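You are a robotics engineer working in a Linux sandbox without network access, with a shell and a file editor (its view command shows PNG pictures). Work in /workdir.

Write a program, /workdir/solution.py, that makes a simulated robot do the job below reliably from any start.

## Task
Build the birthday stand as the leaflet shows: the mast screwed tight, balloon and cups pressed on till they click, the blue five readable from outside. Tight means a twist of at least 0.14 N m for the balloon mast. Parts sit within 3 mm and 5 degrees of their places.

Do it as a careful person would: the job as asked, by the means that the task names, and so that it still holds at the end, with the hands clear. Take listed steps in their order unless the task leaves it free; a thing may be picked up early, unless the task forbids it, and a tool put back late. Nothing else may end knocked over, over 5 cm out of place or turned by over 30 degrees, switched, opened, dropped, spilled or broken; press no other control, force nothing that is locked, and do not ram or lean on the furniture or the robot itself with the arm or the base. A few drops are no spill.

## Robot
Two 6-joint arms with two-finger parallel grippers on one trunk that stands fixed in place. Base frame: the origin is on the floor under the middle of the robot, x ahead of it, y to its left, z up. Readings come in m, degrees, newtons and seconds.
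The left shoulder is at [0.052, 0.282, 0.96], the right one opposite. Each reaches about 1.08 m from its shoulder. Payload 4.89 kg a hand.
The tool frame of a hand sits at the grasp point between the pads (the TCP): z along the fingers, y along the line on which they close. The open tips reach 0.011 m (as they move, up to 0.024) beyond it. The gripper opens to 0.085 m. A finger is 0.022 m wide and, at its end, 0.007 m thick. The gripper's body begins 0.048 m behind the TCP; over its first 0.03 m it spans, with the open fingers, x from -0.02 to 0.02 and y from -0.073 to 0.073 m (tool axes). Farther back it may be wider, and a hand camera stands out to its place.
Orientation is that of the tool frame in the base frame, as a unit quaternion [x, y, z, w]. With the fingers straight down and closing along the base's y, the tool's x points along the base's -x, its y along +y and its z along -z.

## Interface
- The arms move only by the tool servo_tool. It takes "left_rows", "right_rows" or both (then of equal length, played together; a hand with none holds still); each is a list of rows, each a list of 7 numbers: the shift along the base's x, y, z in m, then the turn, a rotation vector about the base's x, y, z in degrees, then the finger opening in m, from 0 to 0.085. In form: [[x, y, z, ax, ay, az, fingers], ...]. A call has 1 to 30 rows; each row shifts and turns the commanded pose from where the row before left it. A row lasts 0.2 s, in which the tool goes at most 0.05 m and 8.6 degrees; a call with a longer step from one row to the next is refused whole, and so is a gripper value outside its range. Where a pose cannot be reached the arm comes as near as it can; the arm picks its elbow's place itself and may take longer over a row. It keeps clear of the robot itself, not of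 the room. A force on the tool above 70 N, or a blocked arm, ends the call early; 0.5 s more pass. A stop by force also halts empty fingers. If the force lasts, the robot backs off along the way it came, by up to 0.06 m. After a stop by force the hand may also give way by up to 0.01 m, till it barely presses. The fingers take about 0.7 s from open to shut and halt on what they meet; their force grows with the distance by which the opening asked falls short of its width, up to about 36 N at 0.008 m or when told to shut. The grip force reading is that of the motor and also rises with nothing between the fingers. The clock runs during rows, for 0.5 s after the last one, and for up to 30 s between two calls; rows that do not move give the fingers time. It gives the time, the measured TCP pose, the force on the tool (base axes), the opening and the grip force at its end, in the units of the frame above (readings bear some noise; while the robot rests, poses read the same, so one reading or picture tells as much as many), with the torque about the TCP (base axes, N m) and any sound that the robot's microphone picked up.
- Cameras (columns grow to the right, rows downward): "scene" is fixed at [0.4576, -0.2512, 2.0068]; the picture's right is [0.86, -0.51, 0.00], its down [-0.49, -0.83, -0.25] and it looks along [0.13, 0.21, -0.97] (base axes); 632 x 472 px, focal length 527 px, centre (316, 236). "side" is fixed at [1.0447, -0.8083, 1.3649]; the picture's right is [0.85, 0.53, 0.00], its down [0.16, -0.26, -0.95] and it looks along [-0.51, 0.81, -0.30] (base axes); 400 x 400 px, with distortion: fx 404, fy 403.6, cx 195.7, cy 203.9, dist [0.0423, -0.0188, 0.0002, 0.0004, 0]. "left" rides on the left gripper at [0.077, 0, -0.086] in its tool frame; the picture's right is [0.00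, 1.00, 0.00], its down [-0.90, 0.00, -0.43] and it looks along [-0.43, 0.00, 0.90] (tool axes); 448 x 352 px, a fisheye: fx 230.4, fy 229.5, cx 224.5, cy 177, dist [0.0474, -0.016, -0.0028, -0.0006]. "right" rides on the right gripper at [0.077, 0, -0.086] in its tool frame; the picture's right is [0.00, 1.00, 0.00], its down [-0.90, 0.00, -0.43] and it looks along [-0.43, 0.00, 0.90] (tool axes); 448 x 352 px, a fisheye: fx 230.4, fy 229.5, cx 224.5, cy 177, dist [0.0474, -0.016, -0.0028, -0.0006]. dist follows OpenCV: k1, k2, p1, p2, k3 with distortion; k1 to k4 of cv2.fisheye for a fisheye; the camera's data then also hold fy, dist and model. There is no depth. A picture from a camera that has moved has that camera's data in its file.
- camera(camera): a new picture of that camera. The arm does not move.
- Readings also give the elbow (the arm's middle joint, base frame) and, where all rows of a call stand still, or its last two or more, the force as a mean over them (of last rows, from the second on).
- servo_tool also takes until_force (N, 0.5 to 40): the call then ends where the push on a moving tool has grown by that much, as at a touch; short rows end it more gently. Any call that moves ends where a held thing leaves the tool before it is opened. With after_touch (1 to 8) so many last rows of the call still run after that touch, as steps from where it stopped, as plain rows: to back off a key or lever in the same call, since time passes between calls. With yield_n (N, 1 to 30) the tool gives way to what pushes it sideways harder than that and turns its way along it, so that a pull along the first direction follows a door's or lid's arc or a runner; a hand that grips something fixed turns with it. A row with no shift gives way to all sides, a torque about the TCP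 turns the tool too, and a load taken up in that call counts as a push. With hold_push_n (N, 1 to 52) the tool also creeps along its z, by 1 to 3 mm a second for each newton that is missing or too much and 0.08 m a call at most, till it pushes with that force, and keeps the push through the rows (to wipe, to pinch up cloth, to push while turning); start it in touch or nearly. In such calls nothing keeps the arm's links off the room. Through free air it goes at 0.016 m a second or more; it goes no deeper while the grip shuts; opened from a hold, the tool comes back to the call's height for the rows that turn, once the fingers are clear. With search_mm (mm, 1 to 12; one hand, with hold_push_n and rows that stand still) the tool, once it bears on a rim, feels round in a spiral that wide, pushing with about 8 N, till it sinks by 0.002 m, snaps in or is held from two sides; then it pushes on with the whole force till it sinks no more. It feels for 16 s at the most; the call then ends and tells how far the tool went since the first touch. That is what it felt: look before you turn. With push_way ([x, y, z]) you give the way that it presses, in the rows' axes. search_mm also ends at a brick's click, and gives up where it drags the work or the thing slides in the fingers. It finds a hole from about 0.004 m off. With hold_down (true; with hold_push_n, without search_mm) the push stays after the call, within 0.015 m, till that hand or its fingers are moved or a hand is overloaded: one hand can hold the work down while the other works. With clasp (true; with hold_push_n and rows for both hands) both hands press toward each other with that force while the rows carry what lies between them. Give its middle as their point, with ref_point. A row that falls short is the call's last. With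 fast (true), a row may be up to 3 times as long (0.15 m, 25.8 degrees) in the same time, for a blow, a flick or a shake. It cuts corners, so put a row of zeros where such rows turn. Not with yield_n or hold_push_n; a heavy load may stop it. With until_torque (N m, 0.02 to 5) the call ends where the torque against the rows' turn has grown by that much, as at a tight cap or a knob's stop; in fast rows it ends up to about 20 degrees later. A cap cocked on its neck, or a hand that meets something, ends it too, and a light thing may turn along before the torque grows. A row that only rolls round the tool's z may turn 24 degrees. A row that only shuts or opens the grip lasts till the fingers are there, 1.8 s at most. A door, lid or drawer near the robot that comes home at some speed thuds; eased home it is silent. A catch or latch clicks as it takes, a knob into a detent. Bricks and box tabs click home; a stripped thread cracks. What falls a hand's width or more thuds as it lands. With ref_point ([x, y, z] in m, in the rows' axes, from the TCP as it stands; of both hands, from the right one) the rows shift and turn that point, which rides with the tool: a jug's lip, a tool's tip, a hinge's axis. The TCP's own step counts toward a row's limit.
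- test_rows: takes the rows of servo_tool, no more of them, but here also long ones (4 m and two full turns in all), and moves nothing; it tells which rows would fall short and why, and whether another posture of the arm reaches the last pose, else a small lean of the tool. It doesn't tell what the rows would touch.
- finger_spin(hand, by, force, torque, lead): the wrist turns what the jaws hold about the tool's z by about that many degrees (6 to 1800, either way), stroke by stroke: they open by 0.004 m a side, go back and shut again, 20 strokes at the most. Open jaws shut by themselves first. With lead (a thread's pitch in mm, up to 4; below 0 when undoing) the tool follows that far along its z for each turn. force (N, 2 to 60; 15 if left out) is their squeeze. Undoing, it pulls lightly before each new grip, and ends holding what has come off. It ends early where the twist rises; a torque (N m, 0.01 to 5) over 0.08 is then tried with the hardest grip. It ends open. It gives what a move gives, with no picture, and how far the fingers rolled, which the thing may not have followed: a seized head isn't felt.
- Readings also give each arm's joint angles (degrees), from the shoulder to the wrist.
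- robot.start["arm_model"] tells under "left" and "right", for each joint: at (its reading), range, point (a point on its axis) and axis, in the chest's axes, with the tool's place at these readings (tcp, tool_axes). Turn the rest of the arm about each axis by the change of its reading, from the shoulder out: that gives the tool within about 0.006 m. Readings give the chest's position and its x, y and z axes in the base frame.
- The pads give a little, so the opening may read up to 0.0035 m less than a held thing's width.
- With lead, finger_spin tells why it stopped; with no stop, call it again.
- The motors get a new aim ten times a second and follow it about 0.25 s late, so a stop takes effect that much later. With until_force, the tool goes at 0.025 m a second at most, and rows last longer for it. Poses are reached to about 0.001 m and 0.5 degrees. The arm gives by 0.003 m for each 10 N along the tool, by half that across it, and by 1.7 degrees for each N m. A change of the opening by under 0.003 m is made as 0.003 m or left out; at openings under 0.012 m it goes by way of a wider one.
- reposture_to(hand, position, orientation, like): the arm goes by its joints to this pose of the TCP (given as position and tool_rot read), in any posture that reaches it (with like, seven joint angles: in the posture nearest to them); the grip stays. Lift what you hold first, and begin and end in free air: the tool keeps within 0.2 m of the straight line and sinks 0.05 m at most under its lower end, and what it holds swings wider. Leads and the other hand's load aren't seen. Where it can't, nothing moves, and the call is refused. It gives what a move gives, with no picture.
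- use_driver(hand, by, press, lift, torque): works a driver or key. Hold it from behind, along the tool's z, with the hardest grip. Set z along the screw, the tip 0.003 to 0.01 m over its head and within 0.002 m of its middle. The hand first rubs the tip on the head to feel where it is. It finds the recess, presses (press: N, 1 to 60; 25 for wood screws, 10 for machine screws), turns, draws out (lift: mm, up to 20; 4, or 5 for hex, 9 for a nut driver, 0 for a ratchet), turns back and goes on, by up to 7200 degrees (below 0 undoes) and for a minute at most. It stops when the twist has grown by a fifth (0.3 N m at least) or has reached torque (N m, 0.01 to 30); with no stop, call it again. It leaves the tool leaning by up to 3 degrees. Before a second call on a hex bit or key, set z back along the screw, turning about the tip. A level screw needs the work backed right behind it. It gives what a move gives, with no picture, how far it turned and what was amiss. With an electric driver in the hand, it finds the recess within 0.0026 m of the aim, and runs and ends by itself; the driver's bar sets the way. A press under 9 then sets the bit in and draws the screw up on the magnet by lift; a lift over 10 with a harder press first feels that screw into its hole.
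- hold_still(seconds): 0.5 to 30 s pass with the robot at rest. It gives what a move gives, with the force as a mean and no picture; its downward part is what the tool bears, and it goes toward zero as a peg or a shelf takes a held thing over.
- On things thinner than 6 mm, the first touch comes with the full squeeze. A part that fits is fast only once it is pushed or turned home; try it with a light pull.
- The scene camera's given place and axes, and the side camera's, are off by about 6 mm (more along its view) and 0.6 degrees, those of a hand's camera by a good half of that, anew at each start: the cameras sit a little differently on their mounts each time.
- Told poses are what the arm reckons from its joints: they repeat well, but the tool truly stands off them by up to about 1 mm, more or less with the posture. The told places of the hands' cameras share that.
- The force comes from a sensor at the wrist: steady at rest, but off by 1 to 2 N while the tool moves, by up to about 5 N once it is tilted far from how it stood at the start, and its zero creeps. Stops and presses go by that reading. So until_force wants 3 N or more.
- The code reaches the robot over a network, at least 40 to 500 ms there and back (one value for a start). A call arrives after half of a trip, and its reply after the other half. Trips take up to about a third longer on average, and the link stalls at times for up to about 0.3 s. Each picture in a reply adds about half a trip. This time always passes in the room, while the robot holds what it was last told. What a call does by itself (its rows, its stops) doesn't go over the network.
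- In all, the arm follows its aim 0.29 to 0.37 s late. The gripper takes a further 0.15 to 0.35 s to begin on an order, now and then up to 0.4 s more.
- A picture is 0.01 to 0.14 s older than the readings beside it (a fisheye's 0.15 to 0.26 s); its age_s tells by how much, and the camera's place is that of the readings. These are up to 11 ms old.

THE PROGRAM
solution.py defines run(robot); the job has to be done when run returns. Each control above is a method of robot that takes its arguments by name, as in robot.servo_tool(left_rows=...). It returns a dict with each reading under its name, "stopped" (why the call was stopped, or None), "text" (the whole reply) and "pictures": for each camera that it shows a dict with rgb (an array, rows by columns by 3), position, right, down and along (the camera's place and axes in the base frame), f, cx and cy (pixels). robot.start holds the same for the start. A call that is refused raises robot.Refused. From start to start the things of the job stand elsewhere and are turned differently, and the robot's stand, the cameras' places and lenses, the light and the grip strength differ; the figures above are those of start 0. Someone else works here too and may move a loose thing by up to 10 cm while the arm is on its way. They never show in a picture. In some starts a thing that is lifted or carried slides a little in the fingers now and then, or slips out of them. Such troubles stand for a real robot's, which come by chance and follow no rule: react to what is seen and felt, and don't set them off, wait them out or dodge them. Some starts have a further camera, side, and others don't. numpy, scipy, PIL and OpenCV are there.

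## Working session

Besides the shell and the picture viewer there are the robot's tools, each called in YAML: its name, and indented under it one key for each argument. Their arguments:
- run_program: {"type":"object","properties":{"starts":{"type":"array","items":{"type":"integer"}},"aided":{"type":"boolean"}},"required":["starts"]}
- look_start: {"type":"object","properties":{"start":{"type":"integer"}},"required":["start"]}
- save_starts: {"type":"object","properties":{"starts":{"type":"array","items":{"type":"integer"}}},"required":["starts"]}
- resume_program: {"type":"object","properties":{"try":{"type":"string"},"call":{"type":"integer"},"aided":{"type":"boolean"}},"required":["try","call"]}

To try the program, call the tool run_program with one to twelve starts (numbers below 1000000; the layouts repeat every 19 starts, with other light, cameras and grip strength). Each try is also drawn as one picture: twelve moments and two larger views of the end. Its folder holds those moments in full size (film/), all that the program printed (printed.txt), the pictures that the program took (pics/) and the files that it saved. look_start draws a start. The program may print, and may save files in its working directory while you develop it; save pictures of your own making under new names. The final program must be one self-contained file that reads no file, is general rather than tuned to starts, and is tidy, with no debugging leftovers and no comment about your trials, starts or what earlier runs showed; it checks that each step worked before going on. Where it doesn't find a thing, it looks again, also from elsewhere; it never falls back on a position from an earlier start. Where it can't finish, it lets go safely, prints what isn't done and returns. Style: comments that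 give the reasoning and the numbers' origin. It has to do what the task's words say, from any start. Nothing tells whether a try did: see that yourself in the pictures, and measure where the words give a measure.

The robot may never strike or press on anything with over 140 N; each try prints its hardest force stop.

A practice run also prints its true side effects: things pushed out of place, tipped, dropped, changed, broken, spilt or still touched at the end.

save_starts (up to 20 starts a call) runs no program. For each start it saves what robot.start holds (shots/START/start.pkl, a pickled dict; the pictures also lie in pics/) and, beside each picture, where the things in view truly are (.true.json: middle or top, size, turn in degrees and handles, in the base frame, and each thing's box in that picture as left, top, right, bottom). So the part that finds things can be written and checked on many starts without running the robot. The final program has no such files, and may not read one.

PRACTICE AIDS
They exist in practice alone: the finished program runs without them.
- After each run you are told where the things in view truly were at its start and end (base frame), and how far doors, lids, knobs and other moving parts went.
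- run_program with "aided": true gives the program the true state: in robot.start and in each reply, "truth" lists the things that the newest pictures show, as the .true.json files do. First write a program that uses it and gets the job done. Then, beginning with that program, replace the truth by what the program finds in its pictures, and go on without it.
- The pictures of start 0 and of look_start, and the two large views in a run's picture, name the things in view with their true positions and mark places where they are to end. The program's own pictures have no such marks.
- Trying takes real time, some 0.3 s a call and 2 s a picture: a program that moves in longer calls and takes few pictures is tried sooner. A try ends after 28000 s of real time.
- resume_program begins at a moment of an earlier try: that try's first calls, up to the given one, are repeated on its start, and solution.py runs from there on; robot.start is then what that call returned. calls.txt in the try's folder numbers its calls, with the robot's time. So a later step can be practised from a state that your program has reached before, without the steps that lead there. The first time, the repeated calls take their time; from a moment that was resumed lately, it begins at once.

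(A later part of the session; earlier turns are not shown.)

```bash
cd /workdir; cat src/a_geometry.py src/b_robot_model.py src/c_kit.py
```

```text
"""Builds the birthday stand: mast, balloon, five cups, star, heart and five, five candles.

Every step is the same loop: survey the table from above, look at the part from close by, grip it
(by way of the other hand if no one grip serves for both taking and placing), measure how it sits
in the fingers and where its seat is, feel it home, and check the result.

Lengths are metres and angles degrees. A pose is a 4 x 4 matrix; most helpers take stacks of them.
"""
import functools
import heapq
import itertools
from dataclasses import dataclass, field

import cv2
import numpy as np
from scipy import ndimage
from scipy.optimize import least_squares
from scipy.spatial import ConvexHull
from scipy.spatial.transform import Rotation

MM = 0.001
UP = np.array([0.0, 0.0, 1.0])


class Setback(Exception):
    """An attempt went wrong in a way that looking again and retrying may cure."""


# ---------------------------------------------------------------------------------------------
# Poses and solids
# ---------------------------------------------------------------------------------------------

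def length(v):
    return np.linalg.norm(v, axis=-1)


def unit(v):
    return v / np.maximum(length(v), 1e-12)[..., None]


def dot(a, b):
    return (a * b).sum(-1)


def pose(position=(0, 0, 0), axes=np.eye(3)):
    position, axes = np.asarray(position, float), np.asarray(axes, float)
    result = np.zeros(np.broadcast_shapes(position.shape[:-1], axes.shape[:-2]) + (4, 4))
    result[..., :3, :3], result[..., :3, 3], result[..., 3, 3] = axes, position, 1
    return result


def turn(axis, degrees):
    """Rotation about 'x', 'y' or 'z'."""
    vector = np.radians(degrees)[..., None] * np.eye(3)['xyz'.index(axis)]
    axes = Rotation.from_rotvec(vector.reshape(-1, 3)).as_matrix()
    return pose(axes=axes.reshape(vector.shape + (3,)))


def nudge(step):
    """The pose for a shift (step[:3]) and a rotation vector in radians (step[3:])."""
    return pose(step[:3], Rotation.from_rotvec(step[3:]).as_matrix())


def inverse(p):
    axes = np.swapaxes(p[..., :3, :3], -1, -2)
    return pose(-(axes @ p[..., :3, 3:])[..., 0], axes)


def carry(p, points):
    """Points given in the frame of a pose, in the frame that the pose is given in."""
    points = np.asarray(points, float)
    if points.ndim == 1:
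        return p[..., :3, :3] @ points + p[..., :3, 3]
    return points @ np.swapaxes(p[..., :3, :3], -1, -2) + p[..., None, :3, 3]


def origin(p):
    return p[..., :3, 3]


def z_axis(p):
    return p[..., :3, 2]


def angle(a, b):
    return np.degrees(np.arccos(np.clip(dot(unit(a), unit(b)), -1, 1)))


def heading(v):
    return np.degrees(np.arctan2(v[..., 1], v[..., 0]))


def along(start, direction):
    """A pose at start whose z axis has the given direction."""
    return pose(start) @ turn('z', heading(direction)) @ turn('y', angle(direction, UP))


def circle(radius, count, z=0.0):
    a = np.linspace(0, 2 * np.pi, count, endpoint=False)
    return np.c_[radius * np.cos(a), radius * np.sin(a), np.full(count, z)]


@dataclass
class Block:
    """A box, or a cylinder along z, in the frame `place`, grown on all sides by `pad`."""
    place: np.ndarray
    half: np.ndarray
    round: bool = False
    pad: float = 0.0

    def at(self, p, pad=0.0):
        return Block(p @ self.place, self.half, self.round, self.pad + pad)

    def distance(self, points):
        local = np.abs((points - origin(self.place)) @ self.place[:3, :3])
        if self.round:
            local[..., 0], local[..., 1] = np.hypot(local[..., 0], local[..., 1]), 0
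        excess = local - self.half
        return length(np.maximum(excess, 0)) + np.minimum(excess.max(-1), 0) - self.pad

    def corners(self):
        half = self.half + self.pad
        if self.round:
            return carry(self.place, np.r_[circle(half[0], 16, -half[2]), circle(half[0], 16, half[2])])
        return carry(self.place, np.array(list(itertools.product((-1, 1), repeat=3))) * half)

    def skin(self, spacing):
        """Points all over the surface, for testing this block against others."""
        ticks = [np.linspace(-1, 1, int(np.ceil(2 * h / spacing)) + 1) for h in self.half]
        grid = np.array(list(itertools.product(*ticks)))
        grid = grid[np.abs(grid).max(1) > 0.999]
        if self.round:
            grid[:, :2] = unit(grid[:, :2]) * np.abs(grid[:, :2]).max(1, keepdims=True)
        return carry(self.place, grid * self.half)


def box(low, high, scale=MM):
    low, high = np.array(low) * scale, np.array(high) * scale
    return Block(pose((low + high) / 2), np.abs(high - low) / 2)


def drum(radius, bottom, top):
    """Cylinder on the z axis, from sizes in mm."""
    return Block(pose((0, 0, (bottom + top) / 2 * MM)), np.array([radius, radius, (top - bottom) / 2]) * MM, True)


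def rod(a, b, radius):
    return Block(along((a + b) / 2, b - a), np.array([0, 0, length(b - a) / 2]), pad=radius)


def gaps(points, pads, blocks, enough=0.03):
    """For each row of padded points, the least distance to the blocks, counted up to `enough`."""
    flat, pads = points.reshape(-1, 3), np.broadcast_to(pads, points.shape[:-1]).ravel()
    least = np.full(len(flat), enough)
    x, y, z = flat.T.copy()
    for block in blocks:
        reach = np.abs(block.place[:3, :3]) @ block.half + block.pad + enough
        mid = origin(block.place)
        near = np.flatnonzero(np.abs(z - mid[2]) < reach[2] + pads)
        near = near[(np.abs(x[near] - mid[0]) < reach[0] + pads[near])
                    & (np.abs(y[near] - mid[1]) < reach[1] + pads[near])]
        if len(near):
            least[near] = np.minimum(least[near], block.distance(flat[near]) - pads[near])
    return least.reshape(points.shape[:-1]).min(-1)


# ---------------------------------------------------------------------------------------------
# The robot's shape and joints
# ---------------------------------------------------------------------------------------------

HANDS = ('left', 'right')
OTHER = {'left': 'right', 'right': 'left'}
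MIRROR = {'left': -1.0, 'right': 1.0}
DOWN = turn('y', 180)                       # fingers down, closing along the base's y

# Link lengths, as read from the joint axes in robot.start['arm_model'].
ARM_BASE = {'left': np.array([0.06, 0.42, 0.96]), 'right': np.array([0.06, -0.42, 0.96])}
UPPER_ARM, FOREARM, SIDE_STEP, WRIST_LINK, HAND_LINK = 0.425, 0.392, 0.134, 0.1, 0.242
# Joint limits for planning: inside the real ones, off the stretched elbow and the straight wrist,
# and with the elbow kept in front of the wall behind the robot.
JOINT_LOW = np.array([-35, -22, 10, -58, 20, -170])
JOINT_HIGH = np.array([95, 75, 150, 200, 160, 170])

# Hand camera in the tool frame (x right, y down, z along the view), from the robot's description.
HAND_CAMERA = pose((0.077, 0, -0.086)) @ turn('y', -25.5) @ turn('z', 90)


def joints_for(hand, tool):
    """Elbow-up joint angles for tool poses, and by how many degrees they keep inside the limits."""
    side, z, x = MIRROR[hand], z_axis(tool), tool[..., :3, 0]
    wrist = origin(tool) - HAND_LINK * z - ARM_BASE[hand]
    spread = np.hypot(wrist[..., 0], wrist[..., 1])
    swing = np.arctan2(wrist[..., 1], wrist[..., 0]) - side * np.arcsin(np.minimum(SIDE_STEP / spread, 1))
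    outward = np.stack([np.cos(swing), np.sin(swing), 0 * swing], -1)
    across = np.cross(UP, outward)
    link = unit(np.cross(z, across))
    forearm_end = wrist - WRIST_LINK * link
    far, high = dot(forearm_end, outward), forearm_end[..., 2]
    elbow = np.arccos(np.clip((far ** 2 + high ** 2 - UPPER_ARM ** 2 - FOREARM ** 2)
                              / (2 * UPPER_ARM * FOREARM), -1, 1))
    shoulder = np.arctan2(far, high) - np.arctan2(FOREARM * np.sin(elbow), UPPER_ARM + FOREARM * np.cos(elbow))
    bend = shoulder + elbow - np.arctan2(-link[..., 2], dot(link, outward))
    lean = np.arccos(np.clip(side * dot(z, across), -1, 1))
    roll = np.arctan2(-side * dot(np.cross(link, x), z), -dot(link, x))
    q = np.degrees(np.stack([side * swing, shoulder, elbow, bend, lean, roll], -1))
    return q, np.minimum(q - JOINT_LOW, JOINT_HIGH - q).min(-1)


def arm_at(hand, q):
    """The tool pose at joint angles q, and the arm as rods (start, end, radius)."""
    side, q = MIRROR[hand], np.radians(q)
    swing, shoulder, elbow, bend, lean, roll = np.moveaxis(q, -1, 0)[..., None]
    outward = np.cos(swing) * np.array([1, 0, 0]) + side * np.sin(swing) * np.array([0, 1, 0])
    inward = side * np.cross(UP, outward)
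    knee = ARM_BASE[hand] + UPPER_ARM * (np.sin(shoulder) * outward + np.cos(shoulder) * UP)
    end = knee + FOREARM * (np.sin(shoulder + elbow) * outward + np.cos(shoulder + elbow) * UP)
    dip = shoulder + elbow - bend
    link = np.cos(dip) * outward - np.sin(dip) * UP
    z = -np.sin(lean) * (np.sin(dip) * outward + np.cos(dip) * UP) + np.cos(lean) * inward
    x = -np.cos(roll) * link - side * np.sin(roll) * np.cross(z, link)
    bent = end + SIDE_STEP * inward
    wrist = bent + WRIST_LINK * link
    rods = [((ARM_BASE[hand] + knee) / 2 + SIDE_STEP * inward, knee + SIDE_STEP * inward, 0.065),
            (knee + 0.15 * inward, knee, 0.068), (knee, end, 0.052), (end - 0.02 * inward, bent, 0.05),
            (bent - 0.025 * link, wrist, 0.05), (wrist - 0.025 * z, wrist + 0.1 * z, 0.05)]
    return pose(wrist + HAND_LINK * z, np.stack([x, np.cross(z, x), z], -1)), rods


def fingertip(opening):
    """How far the tips reach beyond the TCP: they swing on 57 mm links, from 11 mm (open) to 25 mm."""
    sine = (opening / 2 - 5 * MM) / (57.2 * MM)
    return 11 * MM + 57.2 * MM * (np.sqrt(1 - sine ** 2) - 0.755)


def gripper_blocks(opening):
    """The gripper in the tool frame, measured in pictures: the two pads first, then the rest."""
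    inner, tip = opening / 2 / MM, fingertip(opening) / MM
    finger = [((-11, inner, tip - 37.5), (11, inner + 7.5, tip)),
              ((-9, inner + 7, tip - 37.5), (9, inner + 14, tip - 19)),
              ((-18, inner + 3, tip - 52), (18, inner + 33, tip - 36)),
              ((-19, 8, -72), (19, min(inner + 46, 75), tip - 52))]
    blocks = [box(np.multiply(low, (1, s, 1)), np.multiply(high, (1, s, 1))) for low, high in finger for s in (1, -1)]
    return blocks + [box((-20, -68, -95), (20, 68, -65)), box((-31, -38, -100), (31, 38, -48)), drum(40, -145, -100),
                     box((-57, -18, -121), (-31, 18, -82)), box((31, -22, -125), (100, 22, -80))]


@functools.cache
def gripper_points(opening):
    """Points on the gripper with the room that each is given: none at the pads, 3 mm elsewhere."""
    blocks = gripper_blocks(opening)
    fine = np.concatenate([b.skin(8 * MM) for b in blocks[:2]])
    coarse = np.concatenate([b.skin(19 * MM) for b in blocks[2:]])
    coarse = coarse[gaps(coarse[:, None], 0, blocks) > -MM]
    return np.r_[fine, coarse], np.r_[np.zeros(len(fine)), np.full(len(coarse), 3 * MM)]


# ---------------------------------------------------------------------------------------------
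# The kit. Sizes are in mm, measured in close pictures; each part's frame has its origin at the
# foot and z up the part as it stands when mounted.
# ---------------------------------------------------------------------------------------------

PAD_HALF = 11                               # half the width of a finger pad, mm


@dataclass(eq=False)
class Grip:
    tool: np.ndarray                        # the TCP in the part's frame
    width: float
    cost: float                             # 0 for the surest hold


def grips_at(width, pitch, past, height, cost, sides):
    """Grips with the fingertips `past` the part's axis at `height`, the tool pitched from coaxial.

    The camera may be on either side of the tool, and the tool may come from each of `sides`.
    """
    tips = pose((past * MM, 0, height * MM)) @ turn('y', -pitch) @ DOWN
    tool = tips @ pose((0, 0, -fingertip(width * MM)))
    return [Grip(turn('z', side) @ tool @ turn('z', flip), width * MM, cost) for side in sides for flip in (0, 180)]


def corner_grips(width, stop, pitches, bites=(PAD_HALF,), cost=0.0, sides=(0,)):
    """Grips whose pads go no further along the part than `stop` and pass its axis by `bite`."""
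    grips = []
    for pitch, bite in itertools.product(pitches, bites):
        sine, cosine = np.sin(np.radians(pitch)), np.cos(np.radians(pitch))
        grips += grips_at(width, pitch, bite - PAD_HALF * abs(cosine), stop + np.copysign(PAD_HALF * sine, cosine),
                          cost + (PAD_HALF - bite) / 8, sides)
    return grips


def centre_grips(width, height, pitches, depths, cost=0.0):
    """Grips on a bulge at `height`, with the fingertips `depth` beyond its middle."""
    grips = []
    for pitch, depth in itertools.product(pitches, depths):
        sine, cosine = np.sin(np.radians(pitch)), np.cos(np.radians(pitch))
        grips += grips_at(width, pitch, depth * sine, height - depth * cosine, cost + (max(depths) - depth) / 8, (0,))
    return grips


def turned(*profiles):
    """Convex pieces of a lathed part, each from a list of (height, radius)."""
    return [np.concatenate([circle(r, 20, z) for z, r in profile]) * MM for profile in profiles]


def sawn(*outlines):
    """Convex pieces of a figure cut from 12 mm board, each from a list of (x, height)."""
    return [np.array([(x, y, z) for x, z in outline for y in (-6, 6)]) * MM for outline in outlines]


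def arc(x, z, radius, degrees):
    return [(x + radius * np.cos(a), z + radius * np.sin(a)) for a in np.radians(degrees)]


@dataclass(eq=False)
class Kind:
    name: str
    pieces: list                            # the coloured body as convex pieces, for pictures
    blocks: list                            # the whole part as a few solids, for clearance
    twins: np.ndarray                       # turns about z that leave the part the same
    rests: list                             # the ways it can stand or lie, the usual one first
    grips: list = ()
    seat: float = 0.0                       # height of its foot over the stand's top when home
    entry: float = 0.0                      # height of its foot when it first meets its seat
    lean: float = 0.0                       # most that the tool may lean from upright while placing

    def __post_init__(self):
        self.body = np.concatenate(self.pieces)
        self.skin = np.concatenate([block.skin(7 * MM) for block in self.blocks]) if self.grips else self.body
        self.middle = (self.body.min(0) + self.body.max(0)) / 2
        self.radius = length(self.body - self.middle).max()
        self.round = len(self.twins) > 2

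    def lowest(self, p):
        return carry(p, self.skin)[:, 2].min()


ANY_WAY = turn('z', np.arange(0, 360, 15))
STANDING = np.eye(4)


def figure(name, outlines, half_width, top, twins):
    """A flat figure on a 15 x 12 mm peg. Lying flat, it can only be taken by the peg's sides."""
    return Kind(name, sawn(*outlines), [box((-7.5, -6, 0), (7.5, 6, 20)), box((-half_width, -6, 17), (half_width, 6, top))],
                turn('z', twins), [STANDING, turn('x', 90), turn('x', -90)],
                corner_grips(12, 27, (0, 10, 20, 30, 40), sides=(0, 180))
                + corner_grips(15, 14, (91, 105, 120, 135), (4.5,), 1, sides=(90, 270)), -15 * MM, 0, 42)


MAST = Kind('mast', turned([(0, 17), (14.5, 17), (28, 7.2)], [(28, 7.2), (101, 7.2)]),
            [drum(17, 0, 17), drum(12, 17, 26), drum(7, 26, 101), drum(4, 101, 112)], ANY_WAY,
            [turn('y', 97), STANDING],
            corner_grips(13.6, 74, (0,)) + corner_grips(13.6, 33, (45, 60, 75, 90), (9, 6.5, 4))
            + corner_grips(13.6, 55, (105, 120, 135), (9, 6.5, 4)), 0, 12 * MM, 1)
BALLOON = Kind('balloon', turned([(0, 11.5), (2, 11.5), (5, 7)],
                                 [(5, 7), (8, 10.5), (15, 16), (22, 19), (31.5, 20.7), (40, 19), (46, 15.5), (51, 9.5), (54, 2)]),
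               [drum(11.5, 0, 10), drum(16, 10, 49), drum(20, 22, 40), drum(8, 49, 54)], ANY_WAY,
               [turn('y', 79), STANDING],
               centre_grips(41, 31.5, np.arange(0, 136, 15), (10, 7, 4)), 100 * MM, 112 * MM, 91)
CUP = Kind('cup', turned([(0, 7.5), (13, 7.5)], [(13, 14), (16.4, 16)], [(16, 9.5), (30.5, 9.5)]),
           [drum(7.5, 0, 13), drum(16, 13, 16.4), drum(9.5, 16.4, 30.5)], ANY_WAY,
           [STANDING, turn('y', 58), turn('y', 115), turn('y', 180)],
           corner_grips(19, 18, (0, 10, 20, 30)) + corner_grips(19, 18, (45, 60, 75, 89), (11, 7), 1)
           + corner_grips(15, 11, (100, 120, 140, 160, 180), (11, 7), 1), -14 * MM, 0, 31)
CANDLE = Kind('candle', turned([(0, 6.5), (80, 6.5), (92, 2.3)]), [drum(6.5, 0, 92)], ANY_WAY,
              [STANDING, turn('y', 90)],
              corner_grips(13, 50, (0, 10, 20, 30, 45)) + corner_grips(13, 46, (30, 45), (4.5,))
              + corner_grips(13, 12, (60, 75, 90), (4.5,)) + corner_grips(13, 34, (105, 120, 135), (4.5,)),
              2 * MM, 16.5 * MM, 46)
STAR = figure('star', [[(0, 35)] + arc(0, 35, 11.5, [a - 36]) + arc(0, 35, 23, [a]) + arc(0, 35, 11.5, [a + 36])
                       for a in range(90, 450, 72)], 22, 58, [0, 180])
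HEART = figure('heart', [[(0, 19)] + arc(x, 44.5, 11, range(0, 360, 30)) for x in (-9.5, 9.5)], 21, 55, [0, 180])
FIVE = figure('five', [[(-11.5, 60.5), (11.5, 60.5), (11.5, 68), (-11.5, 68)], [(-11.5, 45), (-4, 45), (-4, 68), (-11.5, 68)]]
              + [arc(-0.8, 36.4, 8.5, [a, a - 28]) + arc(-0.8, 36.4, 15.9, [a, a - 28]) for a in range(120, -160, -28)],
              16, 68, [0])


def rack(half_length, half_width):
    board = box((-half_length, -half_width, 0), (half_length, half_width, RACK_HEIGHT / MM))
    return Kind('rack', [board.corners()], [board], turn('z', [0, 180]), [STANDING])


RACK_HEIGHT, RACK_FLOOR = 19 * MM, 5 * MM   # a rack's top, and the bottom of its holes
RACKS = rack(140, 53), rack(75, 35)
# The leaflet is an A3 sheet leaning back at 60 degrees; its solid takes in the prop behind it.
LEAFLET = Kind('leaflet', [box((-210, 0, 0), (210, 300, 0)).at(turn('x', 60)).corners()],
               [box((-210, 0, -150), (210, 300, 0)).at(turn('x', 60))], turn('z', [0]), [STANDING])

# The stand: a disc with a stud in the middle and ten sites on a circle, two of them blank.
# Angles count from the direction in which its lettering reads.
STAND_RADIUS, STAND_HEIGHT, SITE_RADIUS = 115 * MM, 26 * MM, 92 * MM
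ROUND_SITES, BLANK_SITES = (18, 90, 162, -126, -54), (-162, -18)
FIGURE_SITES = {STAR: 54, HEART: 126, FIVE: -90}          # as the leaflet's view from above shows


@dataclass(eq=False)
class Part:
    kind: Kind
    pose: np.ndarray                        # in the base frame; on the stand or in a hand, in their frames
    score: float = 1.0

    def blocks(self, frame=STANDING, pad=0.0):
        return [block.at(frame @ self.pose, pad) for block in self.kind.blocks]

    def pieces(self, frame=STANDING):
        return [carry(frame @ self.pose, piece) for piece in self.kind.pieces]

    @property
    def middle(self):
        return carry(self.pose, self.kind.middle)


def site_pose(site):
    """A site in the stand's frame. Its -y axis, and so a figure's front, looks outward."""
    return turn('z', site) @ pose((SITE_RADIUS, 0, 0)) @ turn('z', 90)


def hole_at(site):
    """A hole's mouth, as a flat part in the stand's frame."""
    mouth = circle(7.85 * MM, 20) if site in ROUND_SITES else box((-8, -6.25, 0), (8, 6.25, 0)).corners()
    return Part(Kind('hole', [mouth], [], turn('z', [0]), []), site_pose(site))


HOLES = [hole_at(site) for site in (*ROUND_SITES, *FIGURE_SITES.values())]


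def seated(kind, site=None):
    """A part at home, in the stand's frame."""
    return Part(kind, (STANDING if site is None else site_pose(site)) @ pose((0, 0, kind.seat)))


def leaflet_steps():
    """The parts at their places, in the order in which the leaflet has them mounted."""
    return ([seated(MAST), seated(BALLOON)] + [seated(CUP, site) for site in ROUND_SITES]
            + [seated(kind, site) for kind, site in FIGURE_SITES.items()]
            + [seated(CANDLE, site) for site in ROUND_SITES])
```

```bash
cd /workdir; cat src/d_view.py src/e_find.py
```

```text
# ---------------------------------------------------------------------------------------------
# Pictures
# ---------------------------------------------------------------------------------------------

def sample(image, pixels):
    """The image at the pixels (column, row), interpolated."""
    flat = np.asarray(pixels, np.float32).reshape(-1, pixels.shape[-2], 2)
    values = cv2.remap(image, flat, None, cv2.INTER_LINEAR, borderMode=cv2.BORDER_REPLICATE)
    return values.reshape(pixels.shape[:-1] + image.shape[2:])


def blur(image, sigma):
    return cv2.GaussianBlur(image, (0, 0), sigma)


def ramp(value, none, full):
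    """0 where the value is at `none` or short of it, 1 at `full` or beyond."""
    return np.clip((value - none) / (full - none), 0, 1)


def paint(canvas, outlines, corner=(0, 0), zoom=1):
    """Fills the convex hull of each set of pixels; the canvas starts at `corner` of the picture."""
    for pixels in outlines:
        fine = np.clip((pixels - corner + 0.5) * zoom - 0.5, -2e4, 2e4) * 16
        cv2.fillConvexPoly(canvas, cv2.convexHull(fine.round().astype(np.int32)), 1, shift=4)
    return canvas


class View:
    """A picture with its camera, whose told pose is corrected by `trim`."""

    def __init__(self, picture, trim=np.eye(4)):
        axes = np.array([picture['right'], picture['down'], picture['along']]).T
        self.told = pose(picture['position'], Rotation.from_matrix(axes).as_matrix())
        self.pose = self.told @ trim
        self.focal = np.array([picture['f'], picture.get('fy', picture['f'])])
        self.centre = np.array([picture['cx'], picture['cy']])
        self.fisheye = picture['dist'] if picture.get('model') == 'fisheye' else None
        self.rgb = picture['rgb'].astype(np.float32)
        self.size = self.rgb.shape[:2]
        # In logarithms, shade and a camera's colour cast are both mere offsets.
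        self.log = np.log(self.rgb + 8)
        self.hidden = np.zeros(self.size, np.uint8)
        self.shown = {}
        if self.fisheye is not None:                        # the lens leaves the corners black
            rows, columns = np.indices(self.size)
            self.hidden[np.hypot(columns - self.centre[0], rows - self.centre[1]) > 245] = 1

    def bend(self, off_axis):
        """Fisheye: distance from the picture's centre, in focal lengths, for an angle off the axis."""
        return off_axis * np.polyval([*self.fisheye[::-1], 1], off_axis ** 2)

    def project(self, points):
        local = (points - origin(self.pose)) @ self.pose[:3, :3]
        if self.fisheye is None:
            return local[..., :2] / np.maximum(local[..., 2:], 1e-3) * self.focal + self.centre
        off_axis = np.minimum(np.arctan2(length(local[..., :2]), local[..., 2]), 1.5)
        return unit(local[..., :2]) * self.bend(off_axis)[..., None] * self.focal + self.centre

    def rays(self, pixels):
        flat = (np.asarray(pixels, float) - self.centre) / self.focal
        if self.fisheye is None:
            off_axis = np.arctan(length(flat))
        else:
            table = np.linspace(0, 1.4, 300)
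            off_axis = np.interp(length(flat), self.bend(table), table)
        local = np.concatenate([unit(flat) * np.sin(off_axis)[..., None], np.cos(off_axis)[..., None]], -1)
        return local @ self.pose[:3, :3].T

    def on_level(self, pixels, z):
        """Where the rays meet a level plane; far away for those that never do."""
        rays, eye = self.rays(pixels), origin(self.pose)
        return eye + rays * ((z - eye[2]) / np.minimum(rays[..., 2], -1e-3))[..., None]

    def scale(self, point):
        """Pixels per metre at a point."""
        return self.focal[0] / length(point - origin(self.pose))

    def open_at(self, pixels, hidden=None):
        """Which pixels are inside the picture and not hidden."""
        inside = ((pixels > 1) & (pixels < np.array(self.size[::-1]) - 2)).all(-1)
        column, row = np.moveaxis(np.where(inside[..., None], pixels, 0).round().astype(int), -1, 0)
        return inside & ((self.hidden if hidden is None else hidden)[row, column] == 0)

    def cover(self, solids, canvas=None):
        """Paints convex solids, given by their points, as hidden."""
        ahead = [p[(p - origin(self.pose)) @ z_axis(self.pose) > 0.015] for p in solids]
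        return paint(self.hidden if canvas is None else canvas, [self.project(p) for p in ahead if len(p) > 2])

    def level_map(self, middle, half, step):
        """Base-frame points of a square level grid, and the pixels that show them."""
        ticks = np.arange(-half, half + step / 2, step)
        points = middle + np.stack(np.broadcast_arrays(ticks[None, :], ticks[:, None], 0), -1)
        return points, self.project(points)

    def read_colours(self, middle):
        """Fills `shown`: for each kind, how much each pixel looks like it, from 0 to 1.

        Colours count from the bare wood round `middle`, which takes out light and colour cast. The
        bounds lie between the clusters that the parts and the wood form in these coordinates.
        """
        pixels = self.level_map(middle, 0.3, 0.006)[1].reshape(-1, 2)
        ground = sample(self.log, pixels)[self.open_at(pixels)]
        if len(ground) < 50:
            raise Setback('the camera sees none of the table')
        warm = ground[:, 0] - ground[:, 2]
        ground = ground[(warm >= np.percentile(warm, 30)) & (ground[:, 1] >= np.percentile(ground[:, 1], 30))]
        tint = blur(self.log, 0.6) - np.median(ground, axis=0)
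        red, blue, light = tint[..., 0] - tint[..., 1], tint[..., 2] - tint[..., 1], tint[..., 1]
        ruddy = red + 0.35 * blue           # a measure of hue that sheen leaves unchanged on wood
        # Sheen whitens whole patches of the table, so pale things are also told from what is round them.
        window = int(np.clip(0.04 * self.scale(middle), 10, 60)) * 2 + 1
        local = blur(self.log, 0.6) - np.log(cv2.medianBlur(self.rgb.astype(np.uint8), window) + np.float32(8))
        yellow = ramp(np.maximum(blue, local[..., 2] - local[..., 1] - 0.1), -0.15, -0.4)
        glint = ramp(np.minimum(light, local[..., 1]), 0.12, 0.28) * ramp(red, 0.0, -0.06) * ramp(blue, 0.5, 0.4)
        # Glare on the floor is as pale as paper, but has no print on it.
        disc = cv2.getStructuringElement(cv2.MORPH_ELLIPSE, (window, window))
        paper = ramp(light + blue, 0.0, 0.2) * ramp(blue, 0.05, 0.15)
        paper = paper * cv2.dilate(ramp(blur(local[..., 2], 1.0), -0.25, -0.4), disc)
        self.shown = {
            'balloon': ramp(blue, 0.3, 0.55) * ramp(red, -0.12, 0.05),
            'five': ramp(blue - red, 0.4, 0.65) * ramp(red, -0.02, -0.14),
            'heart': ramp(red, 0.35, 0.6) * ramp(blue, -0.8, -0.5),
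            'candle': ramp(ruddy, 0.2, 0.3) * ramp(red, 0.75, 0.55) * ramp(blue, -0.1, 0.0) * ramp(blue, 0.55, 0.4)
            * ramp(light, -1.4, -1.0),
            'star': yellow,
            'cup': np.maximum(yellow, glint),
            'mast': ramp(np.minimum(light + blue, local[..., 2]), 0.08, 0.3) * ramp(blue, 0.0, 0.1) * ramp(blue, 0.55, 0.4),
            'leaflet': cv2.morphologyEx(paper, cv2.MORPH_CLOSE, disc),
            'rack': ramp(ruddy - 0.1 * light, 0.03, 0.07) * ramp(light, 0.1, 0.0) * ramp(light, -1.4, -1.0),
            'hole': ramp(local[..., 1], -0.1, -0.5),
            'mark': ramp(length(local), 0.2, 0.7)}


# ---------------------------------------------------------------------------------------------
# Finding things: first roughly, by colour and outline, then closely, by their edges
# ---------------------------------------------------------------------------------------------

def find_stand(view, middle, half):
    """The stand's pose from its rim and its ring of sites, sought within `half` of `middle`, or None."""
    step = 2 * MM
    points, pixels = view.level_map(middle, half + STAND_RADIUS + 0.01, step)
    level = blur(sample(view.log, pixels), 1.0)
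    slope = cv2.Sobel(level, -1, 1, 0) + 1j * cv2.Sobel(level, -1, 0, 1)
    # Squaring the slope makes an edge count the same whichever side of it is brighter.
    edges = (slope ** 2).sum(-1) / ((np.abs(slope) ** 2).sum(-1) + 0.04) * view.open_at(pixels)
    ticks = np.arange(-62, 63) * step
    offset = ticks[None, :] + 1j * ticks[:, None]
    ring = np.exp(-0.5 * ((np.abs(offset) - STAND_RADIUS) / step) ** 2)
    kernel = ring * np.exp(2j * np.angle(offset)) / ring.sum()
    rim = cv2.filter2D(edges.real, -1, kernel.real) + cv2.filter2D(edges.imag, -1, kernel.imag)
    peaks = np.argwhere(rim == ndimage.maximum_filter(rim, 5))
    peaks = peaks[np.argsort(-rim[tuple(peaks.T)])[:6]]

    # Each used site shows a hole or a part; the blank ones and the wood between the sites are plain.
    marks = blur(view.shown['mark'], 3 * MM * view.scale(middle))
    used = np.array([origin(hole.pose) for hole in HOLES])
    plain = origin(site_pose(np.array([*BLANK_SITES * 4, *range(0, 360, 36)], float)))
    turns = turn('z', np.arange(0, 360, 1.5))
    best, best_score = None, 0.45
    for row, column in peaks:
        guesses = pose(points[row, column]) @ turns
        score = rim[row, column]
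        for sites, sign in ((used, 1), (plain, -1)):
            at = view.project(carry(guesses, sites))
            seen = view.open_at(at)
            score = score + sign * (np.minimum(sample(marks, at), 0.6) * seen).sum(1) / (seen.sum(1) + 1)
        if score.max() > best_score:
            best, best_score = guesses[score.argmax()], score.max()
    return best


def resting(kind, turned_as, middle, ground):
    """The pose of a part turned in some way, with its middle over a point and resting on the ground."""
    p = pose(middle - carry(turned_as, kind.middle)) @ turned_as
    return pose((0, 0, ground(kind, p) - kind.lowest(p))) @ p


def match(view, shown, hidden, kind, turns, middle, reach, ground):
    """Slides the outline for each way of resting over the picture near `middle`; gives the best Part.

    Its score is the overlap over the union of outline and colour, which also punishes colour that
    spills out round the outline.
    """
    radius, rim = 22, 30                                    # every part is drawn to the same size, px
    zoom = radius / (kind.radius * view.scale(middle))
    slack = int(reach * view.scale(middle) * zoom) + 1
    centre = view.project(middle)
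    ticks = np.arange(-rim - slack, rim + slack + 1) / zoom
    pixels = centre + np.stack(np.meshgrid(ticks, ticks), -1)
    seen = view.open_at(pixels, hidden).astype(np.float32)
    colour = sample(shown if zoom > 0.7 else blur(shown, 0.4 / zoom), pixels) * seen
    best = Part(kind, pose(middle), 0.0)
    for turned_as in turns:
        p = resting(kind, turned_as, middle, ground)
        at = view.project(carry(p, kind.middle))
        fine = paint(np.zeros((2 * (2 * rim + 1),) * 2, np.uint8), map(view.project, Part(kind, p).pieces()),
                     at + 0.5 - (rim + 0.5) / zoom, 2 * zoom)
        inside = cv2.resize(fine.astype(np.float32), None, fx=0.5, fy=0.5, interpolation=cv2.INTER_AREA)
        halo = cv2.dilate(inside, np.ones((9, 9), np.uint8)) - inside
        overlap, spill, area = (cv2.matchTemplate(a, b, cv2.TM_CCORR)
                                for a, b in ((colour, inside), (colour, halo), (seen, inside)))
        score = overlap / (0.7 * area + 0.3 * inside.sum() + spill + 1e-6)
        row, column = np.unravel_index(score.argmax(), score.shape)
        if score.max() > best.score:
            spot = view.on_level(pixels[rim + row, rim + column], carry(p, kind.middle)[2])
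            best = Part(kind, resting(kind, turned_as, spot, ground), float(score.max()))
    return best


def match_any_way(view, shown, hidden, kind, middle, ground):
    """Tries every way of resting and every heading, then the best one more finely."""
    best, best_trust, plain = None, 1.0, False
    for rest in kind.rests:
        upright = abs(rest[2, 2]) > 0.99
        headings = np.arange(0, 360 / len(kind.twins) if upright else 360, 15)
        found = match(view, shown, hidden, kind, turn('z', headings) @ rest, middle, 0.6 * kind.radius, ground)
        trust = 1.0 if rest is kind.rests[0] else 0.8       # an odd way of resting has to be plainly better
        if best is None or found.score * trust > best.score * best_trust:
            best, best_trust, plain = found, trust, upright and kind.round
    if best.score < 0.2:
        return best
    turns = turn('z', [0] if plain else np.arange(-9, 10, 3)) @ pose(axes=best.pose[:3, :3])
    best = match(view, shown, hidden, kind, turns, best.middle, 0.15 * kind.radius, ground)
    return Part(kind, best.pose, best.score * best_trust)


def detect(view, kind, hidden, allowed, ground, level, tries):
    """Parts of a kind, best first, from the strongest patches of its colour among the allowed pixels."""
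    shown = view.shown[kind.name]
    left = shown * allowed * (hidden == 0)
    if not left.any():
        return []
    scale = view.scale(view.on_level(ndimage.center_of_mass(allowed)[::-1], level))
    shrink = min(1.0, 12 / (kind.radius * scale))
    found = []
    for _ in range(tries):
        density = blur(cv2.resize(left, None, fx=shrink, fy=shrink, interpolation=cv2.INTER_AREA),
                       0.3 * kind.radius * scale * shrink)
        if density.max() < 0.08:
            break
        peak = (np.array(np.unravel_index(density.argmax(), density.shape))[::-1] + 0.5) / shrink - 0.5
        middle = view.on_level(peak, level + carry(kind.rests[0], kind.middle)[2] - kind.lowest(kind.rests[0]))
        part = match_any_way(view, shown, hidden, kind, middle, ground)
        spent = np.zeros(view.size, np.uint8)
        cv2.circle(spent, tuple(int(v) for v in peak), int(0.4 * kind.radius * scale) + 1, 1, -1)
        if part.score > 0.2:
            view.cover(part.pieces(), spent)
            if all(length(part.middle - other.middle) > 15 * MM for other in found):
                found.append(part)
        left = left * (cv2.dilate(spent, np.ones((5, 5), np.uint8)) == 0)
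    return sorted(found, key=lambda part: -part.score)


def outline(view, pieces, hidden):
    """Base-frame points along the visible outline of convex pieces, with its outward normals in the picture."""
    points, normals, hulls = [], [], [view.project(piece) for piece in pieces]
    for piece, pixels in zip(pieces, hulls):
        order = cv2.convexHull(pixels.astype(np.float32), returnPoints=False)[:, 0]
        following = np.roll(order, -1)
        sides = pixels[following] - pixels[order]
        ends = np.r_[0, np.cumsum(length(sides))]
        where = np.interp(np.arange(0.5, ends[-1], 1.5), ends, np.arange(len(ends)))
        side, share = where.astype(int), (where % 1)[:, None]
        points.append(piece[order[side]] * (1 - share) + piece[following[side]] * share)
        normals.append(unit(sides[side] @ [[0, -1], [1, 0]]))
    points, normals = np.concatenate(points), np.concatenate(normals)
    pixels = view.project(points)
    keep = view.open_at(pixels + 2 * normals, hidden) & view.open_at(pixels - 2 * normals, hidden)
    if len(pieces) > 1 and keep.any():                      # drop the seams between the pieces
        corner = pixels[keep].min(0) - 5
        union = paint(np.zeros((3 * (pixels[keep].max(0) + 5 - corner)).astype(int)[::-1], np.uint8), hulls, corner, 3)
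        for out in (0.7, 2.0):
            keep &= sample(union, ((pixels + out * normals - corner + 0.5) * 3 - 0.5).round()) == 0
    return points[keep], normals[keep]


def edge_offsets(view, shown, pixels, normals, reach):
    """How far along each normal the picture's edge lies, and how sure that is (0 to 1).

    The edge is the steepest change of colour across which the part's own colour ends.
    """
    ticks = np.arange(-reach - 2.5, reach + 2.6, 0.5)
    line = pixels[:, None] + ticks[:, None] * normals[:, None]
    colour, own = sample(view.rgb, line), sample(shown, line)
    steep = length(colour[:, 7:-3] - colour[:, 3:-7])
    own = ndimage.uniform_filter1d(own, 5, axis=1)
    drop = np.clip(own[:, 2:-8] - own[:, 8:-2], 0, 1)
    ticks = ticks[5:-5]
    rows = np.arange(len(pixels))
    at = (np.sqrt(steep) * (drop + 0.03) * np.exp(-0.5 * (ticks / reach) ** 2))[:, 1:-1].argmax(1) + 1
    near = np.clip(at[:, None] + np.arange(-3, 4), 0, len(ticks) - 1)
    share = np.maximum(steep[rows[:, None], near] - 0.7 * steep[rows, at, None], 0) + 1e-6
    return (share * ticks[near]).sum(1) / share.sum(1), ramp(steep[rows, at], 4, 20) * ramp(drop[rows, at], 0.03, 0.35)


@dataclass
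class Sighting:
    """A part to be fitted in a view, and the pixels that other things hide."""
    view: View
    part: Part
    hidden: np.ndarray
    weight: float = 1.0


def fit_edges(sightings, frames, sigmas, reaches=(8, 5, 3, 2)):
    """Finds the step that lays the outlines on the pictures' edges.

    frames(step) gives for each sighting the frame in which its part's pose counts, and sigmas say how
    far each number of the step is expected to stray from zero. Gives the step, the share of the
    visible outline that lies on an edge, and the number of points in that outline.
    """
    sigmas = np.r_[sigmas, 0.4]             # the last number: by how many pixels all outlines look swollen
    step = np.zeros(len(sigmas))
    for reach in reaches:
        marks = []
        for index, (s, frame) in enumerate(zip(sightings, frames(step[:-1]))):
            points, normals = outline(s.view, s.part.pieces(frame), s.hidden)
            if len(points):
                pixels = s.view.project(points)
                offsets, sure = edge_offsets(s.view, s.view.shown[s.part.kind.name], pixels, normals, reach)
                marks.append((index, carry(inverse(frame), points), normals, dot(normals, pixels) + offsets, sure))
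        if not marks:
            return step[:-1], 0.0, 0

        def misses(trial):
            placed = frames(trial[:-1])
            return trial[-1] + np.concatenate([dot(n, sightings[i].view.project(carry(placed[i], p))) - edge
                                               for i, p, n, edge, _ in marks])

        sure = np.concatenate([mark[-1] for mark in marks])
        weight = np.concatenate([np.full(len(mark[1]), sightings[mark[0]].weight) for mark in marks])
        for _ in range(3):
            miss = misses(step)
            slopes = np.stack([misses(step + d) - miss for d in np.diag(sigmas * 1e-3)], 1) * 1e3
            trust = 0.5 * weight * sure / (1 + (miss / (0.3 * reach)) ** 2)
            normal = slopes.T @ (trust[:, None] * slopes) + np.eye(len(step))
            step = step - sigmas * np.linalg.solve(normal, slopes.T @ (trust * miss) + step / sigmas)
    return step[:-1], float(np.average(sure * (np.abs(misses(step)) < 1.2), weights=weight)), len(sure)


def settle(views, part, hiddens, about, sigmas, reaches=(8, 5, 3, 2)):
    """Fits one part in several views. It may shift along and turn about the axes of the pose `about`."""
    sightings = [Sighting(view, part, hidden) for view, hidden in zip(views, hiddens)]
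    sigmas = np.r_[sigmas[:3], np.radians(sigmas[3:])]
    moved = lambda step: about @ nudge(step) @ inverse(about)
    step, quality, count = fit_edges(sightings, lambda step: [moved(step)] * len(views), sigmas, reaches)
    return Part(part.kind, moved(step) @ part.pose, quality if count > 15 else 0.0)


def slide(view, part, hidden, reaches=(8, 5, 3, 2)):
    """Fits a part that can only shift and turn on the level."""
    return settle([view], part, [hidden], pose(part.middle), [0.02, 0.02, 1e-6, 1e-4, 1e-4, 10], reaches)
```

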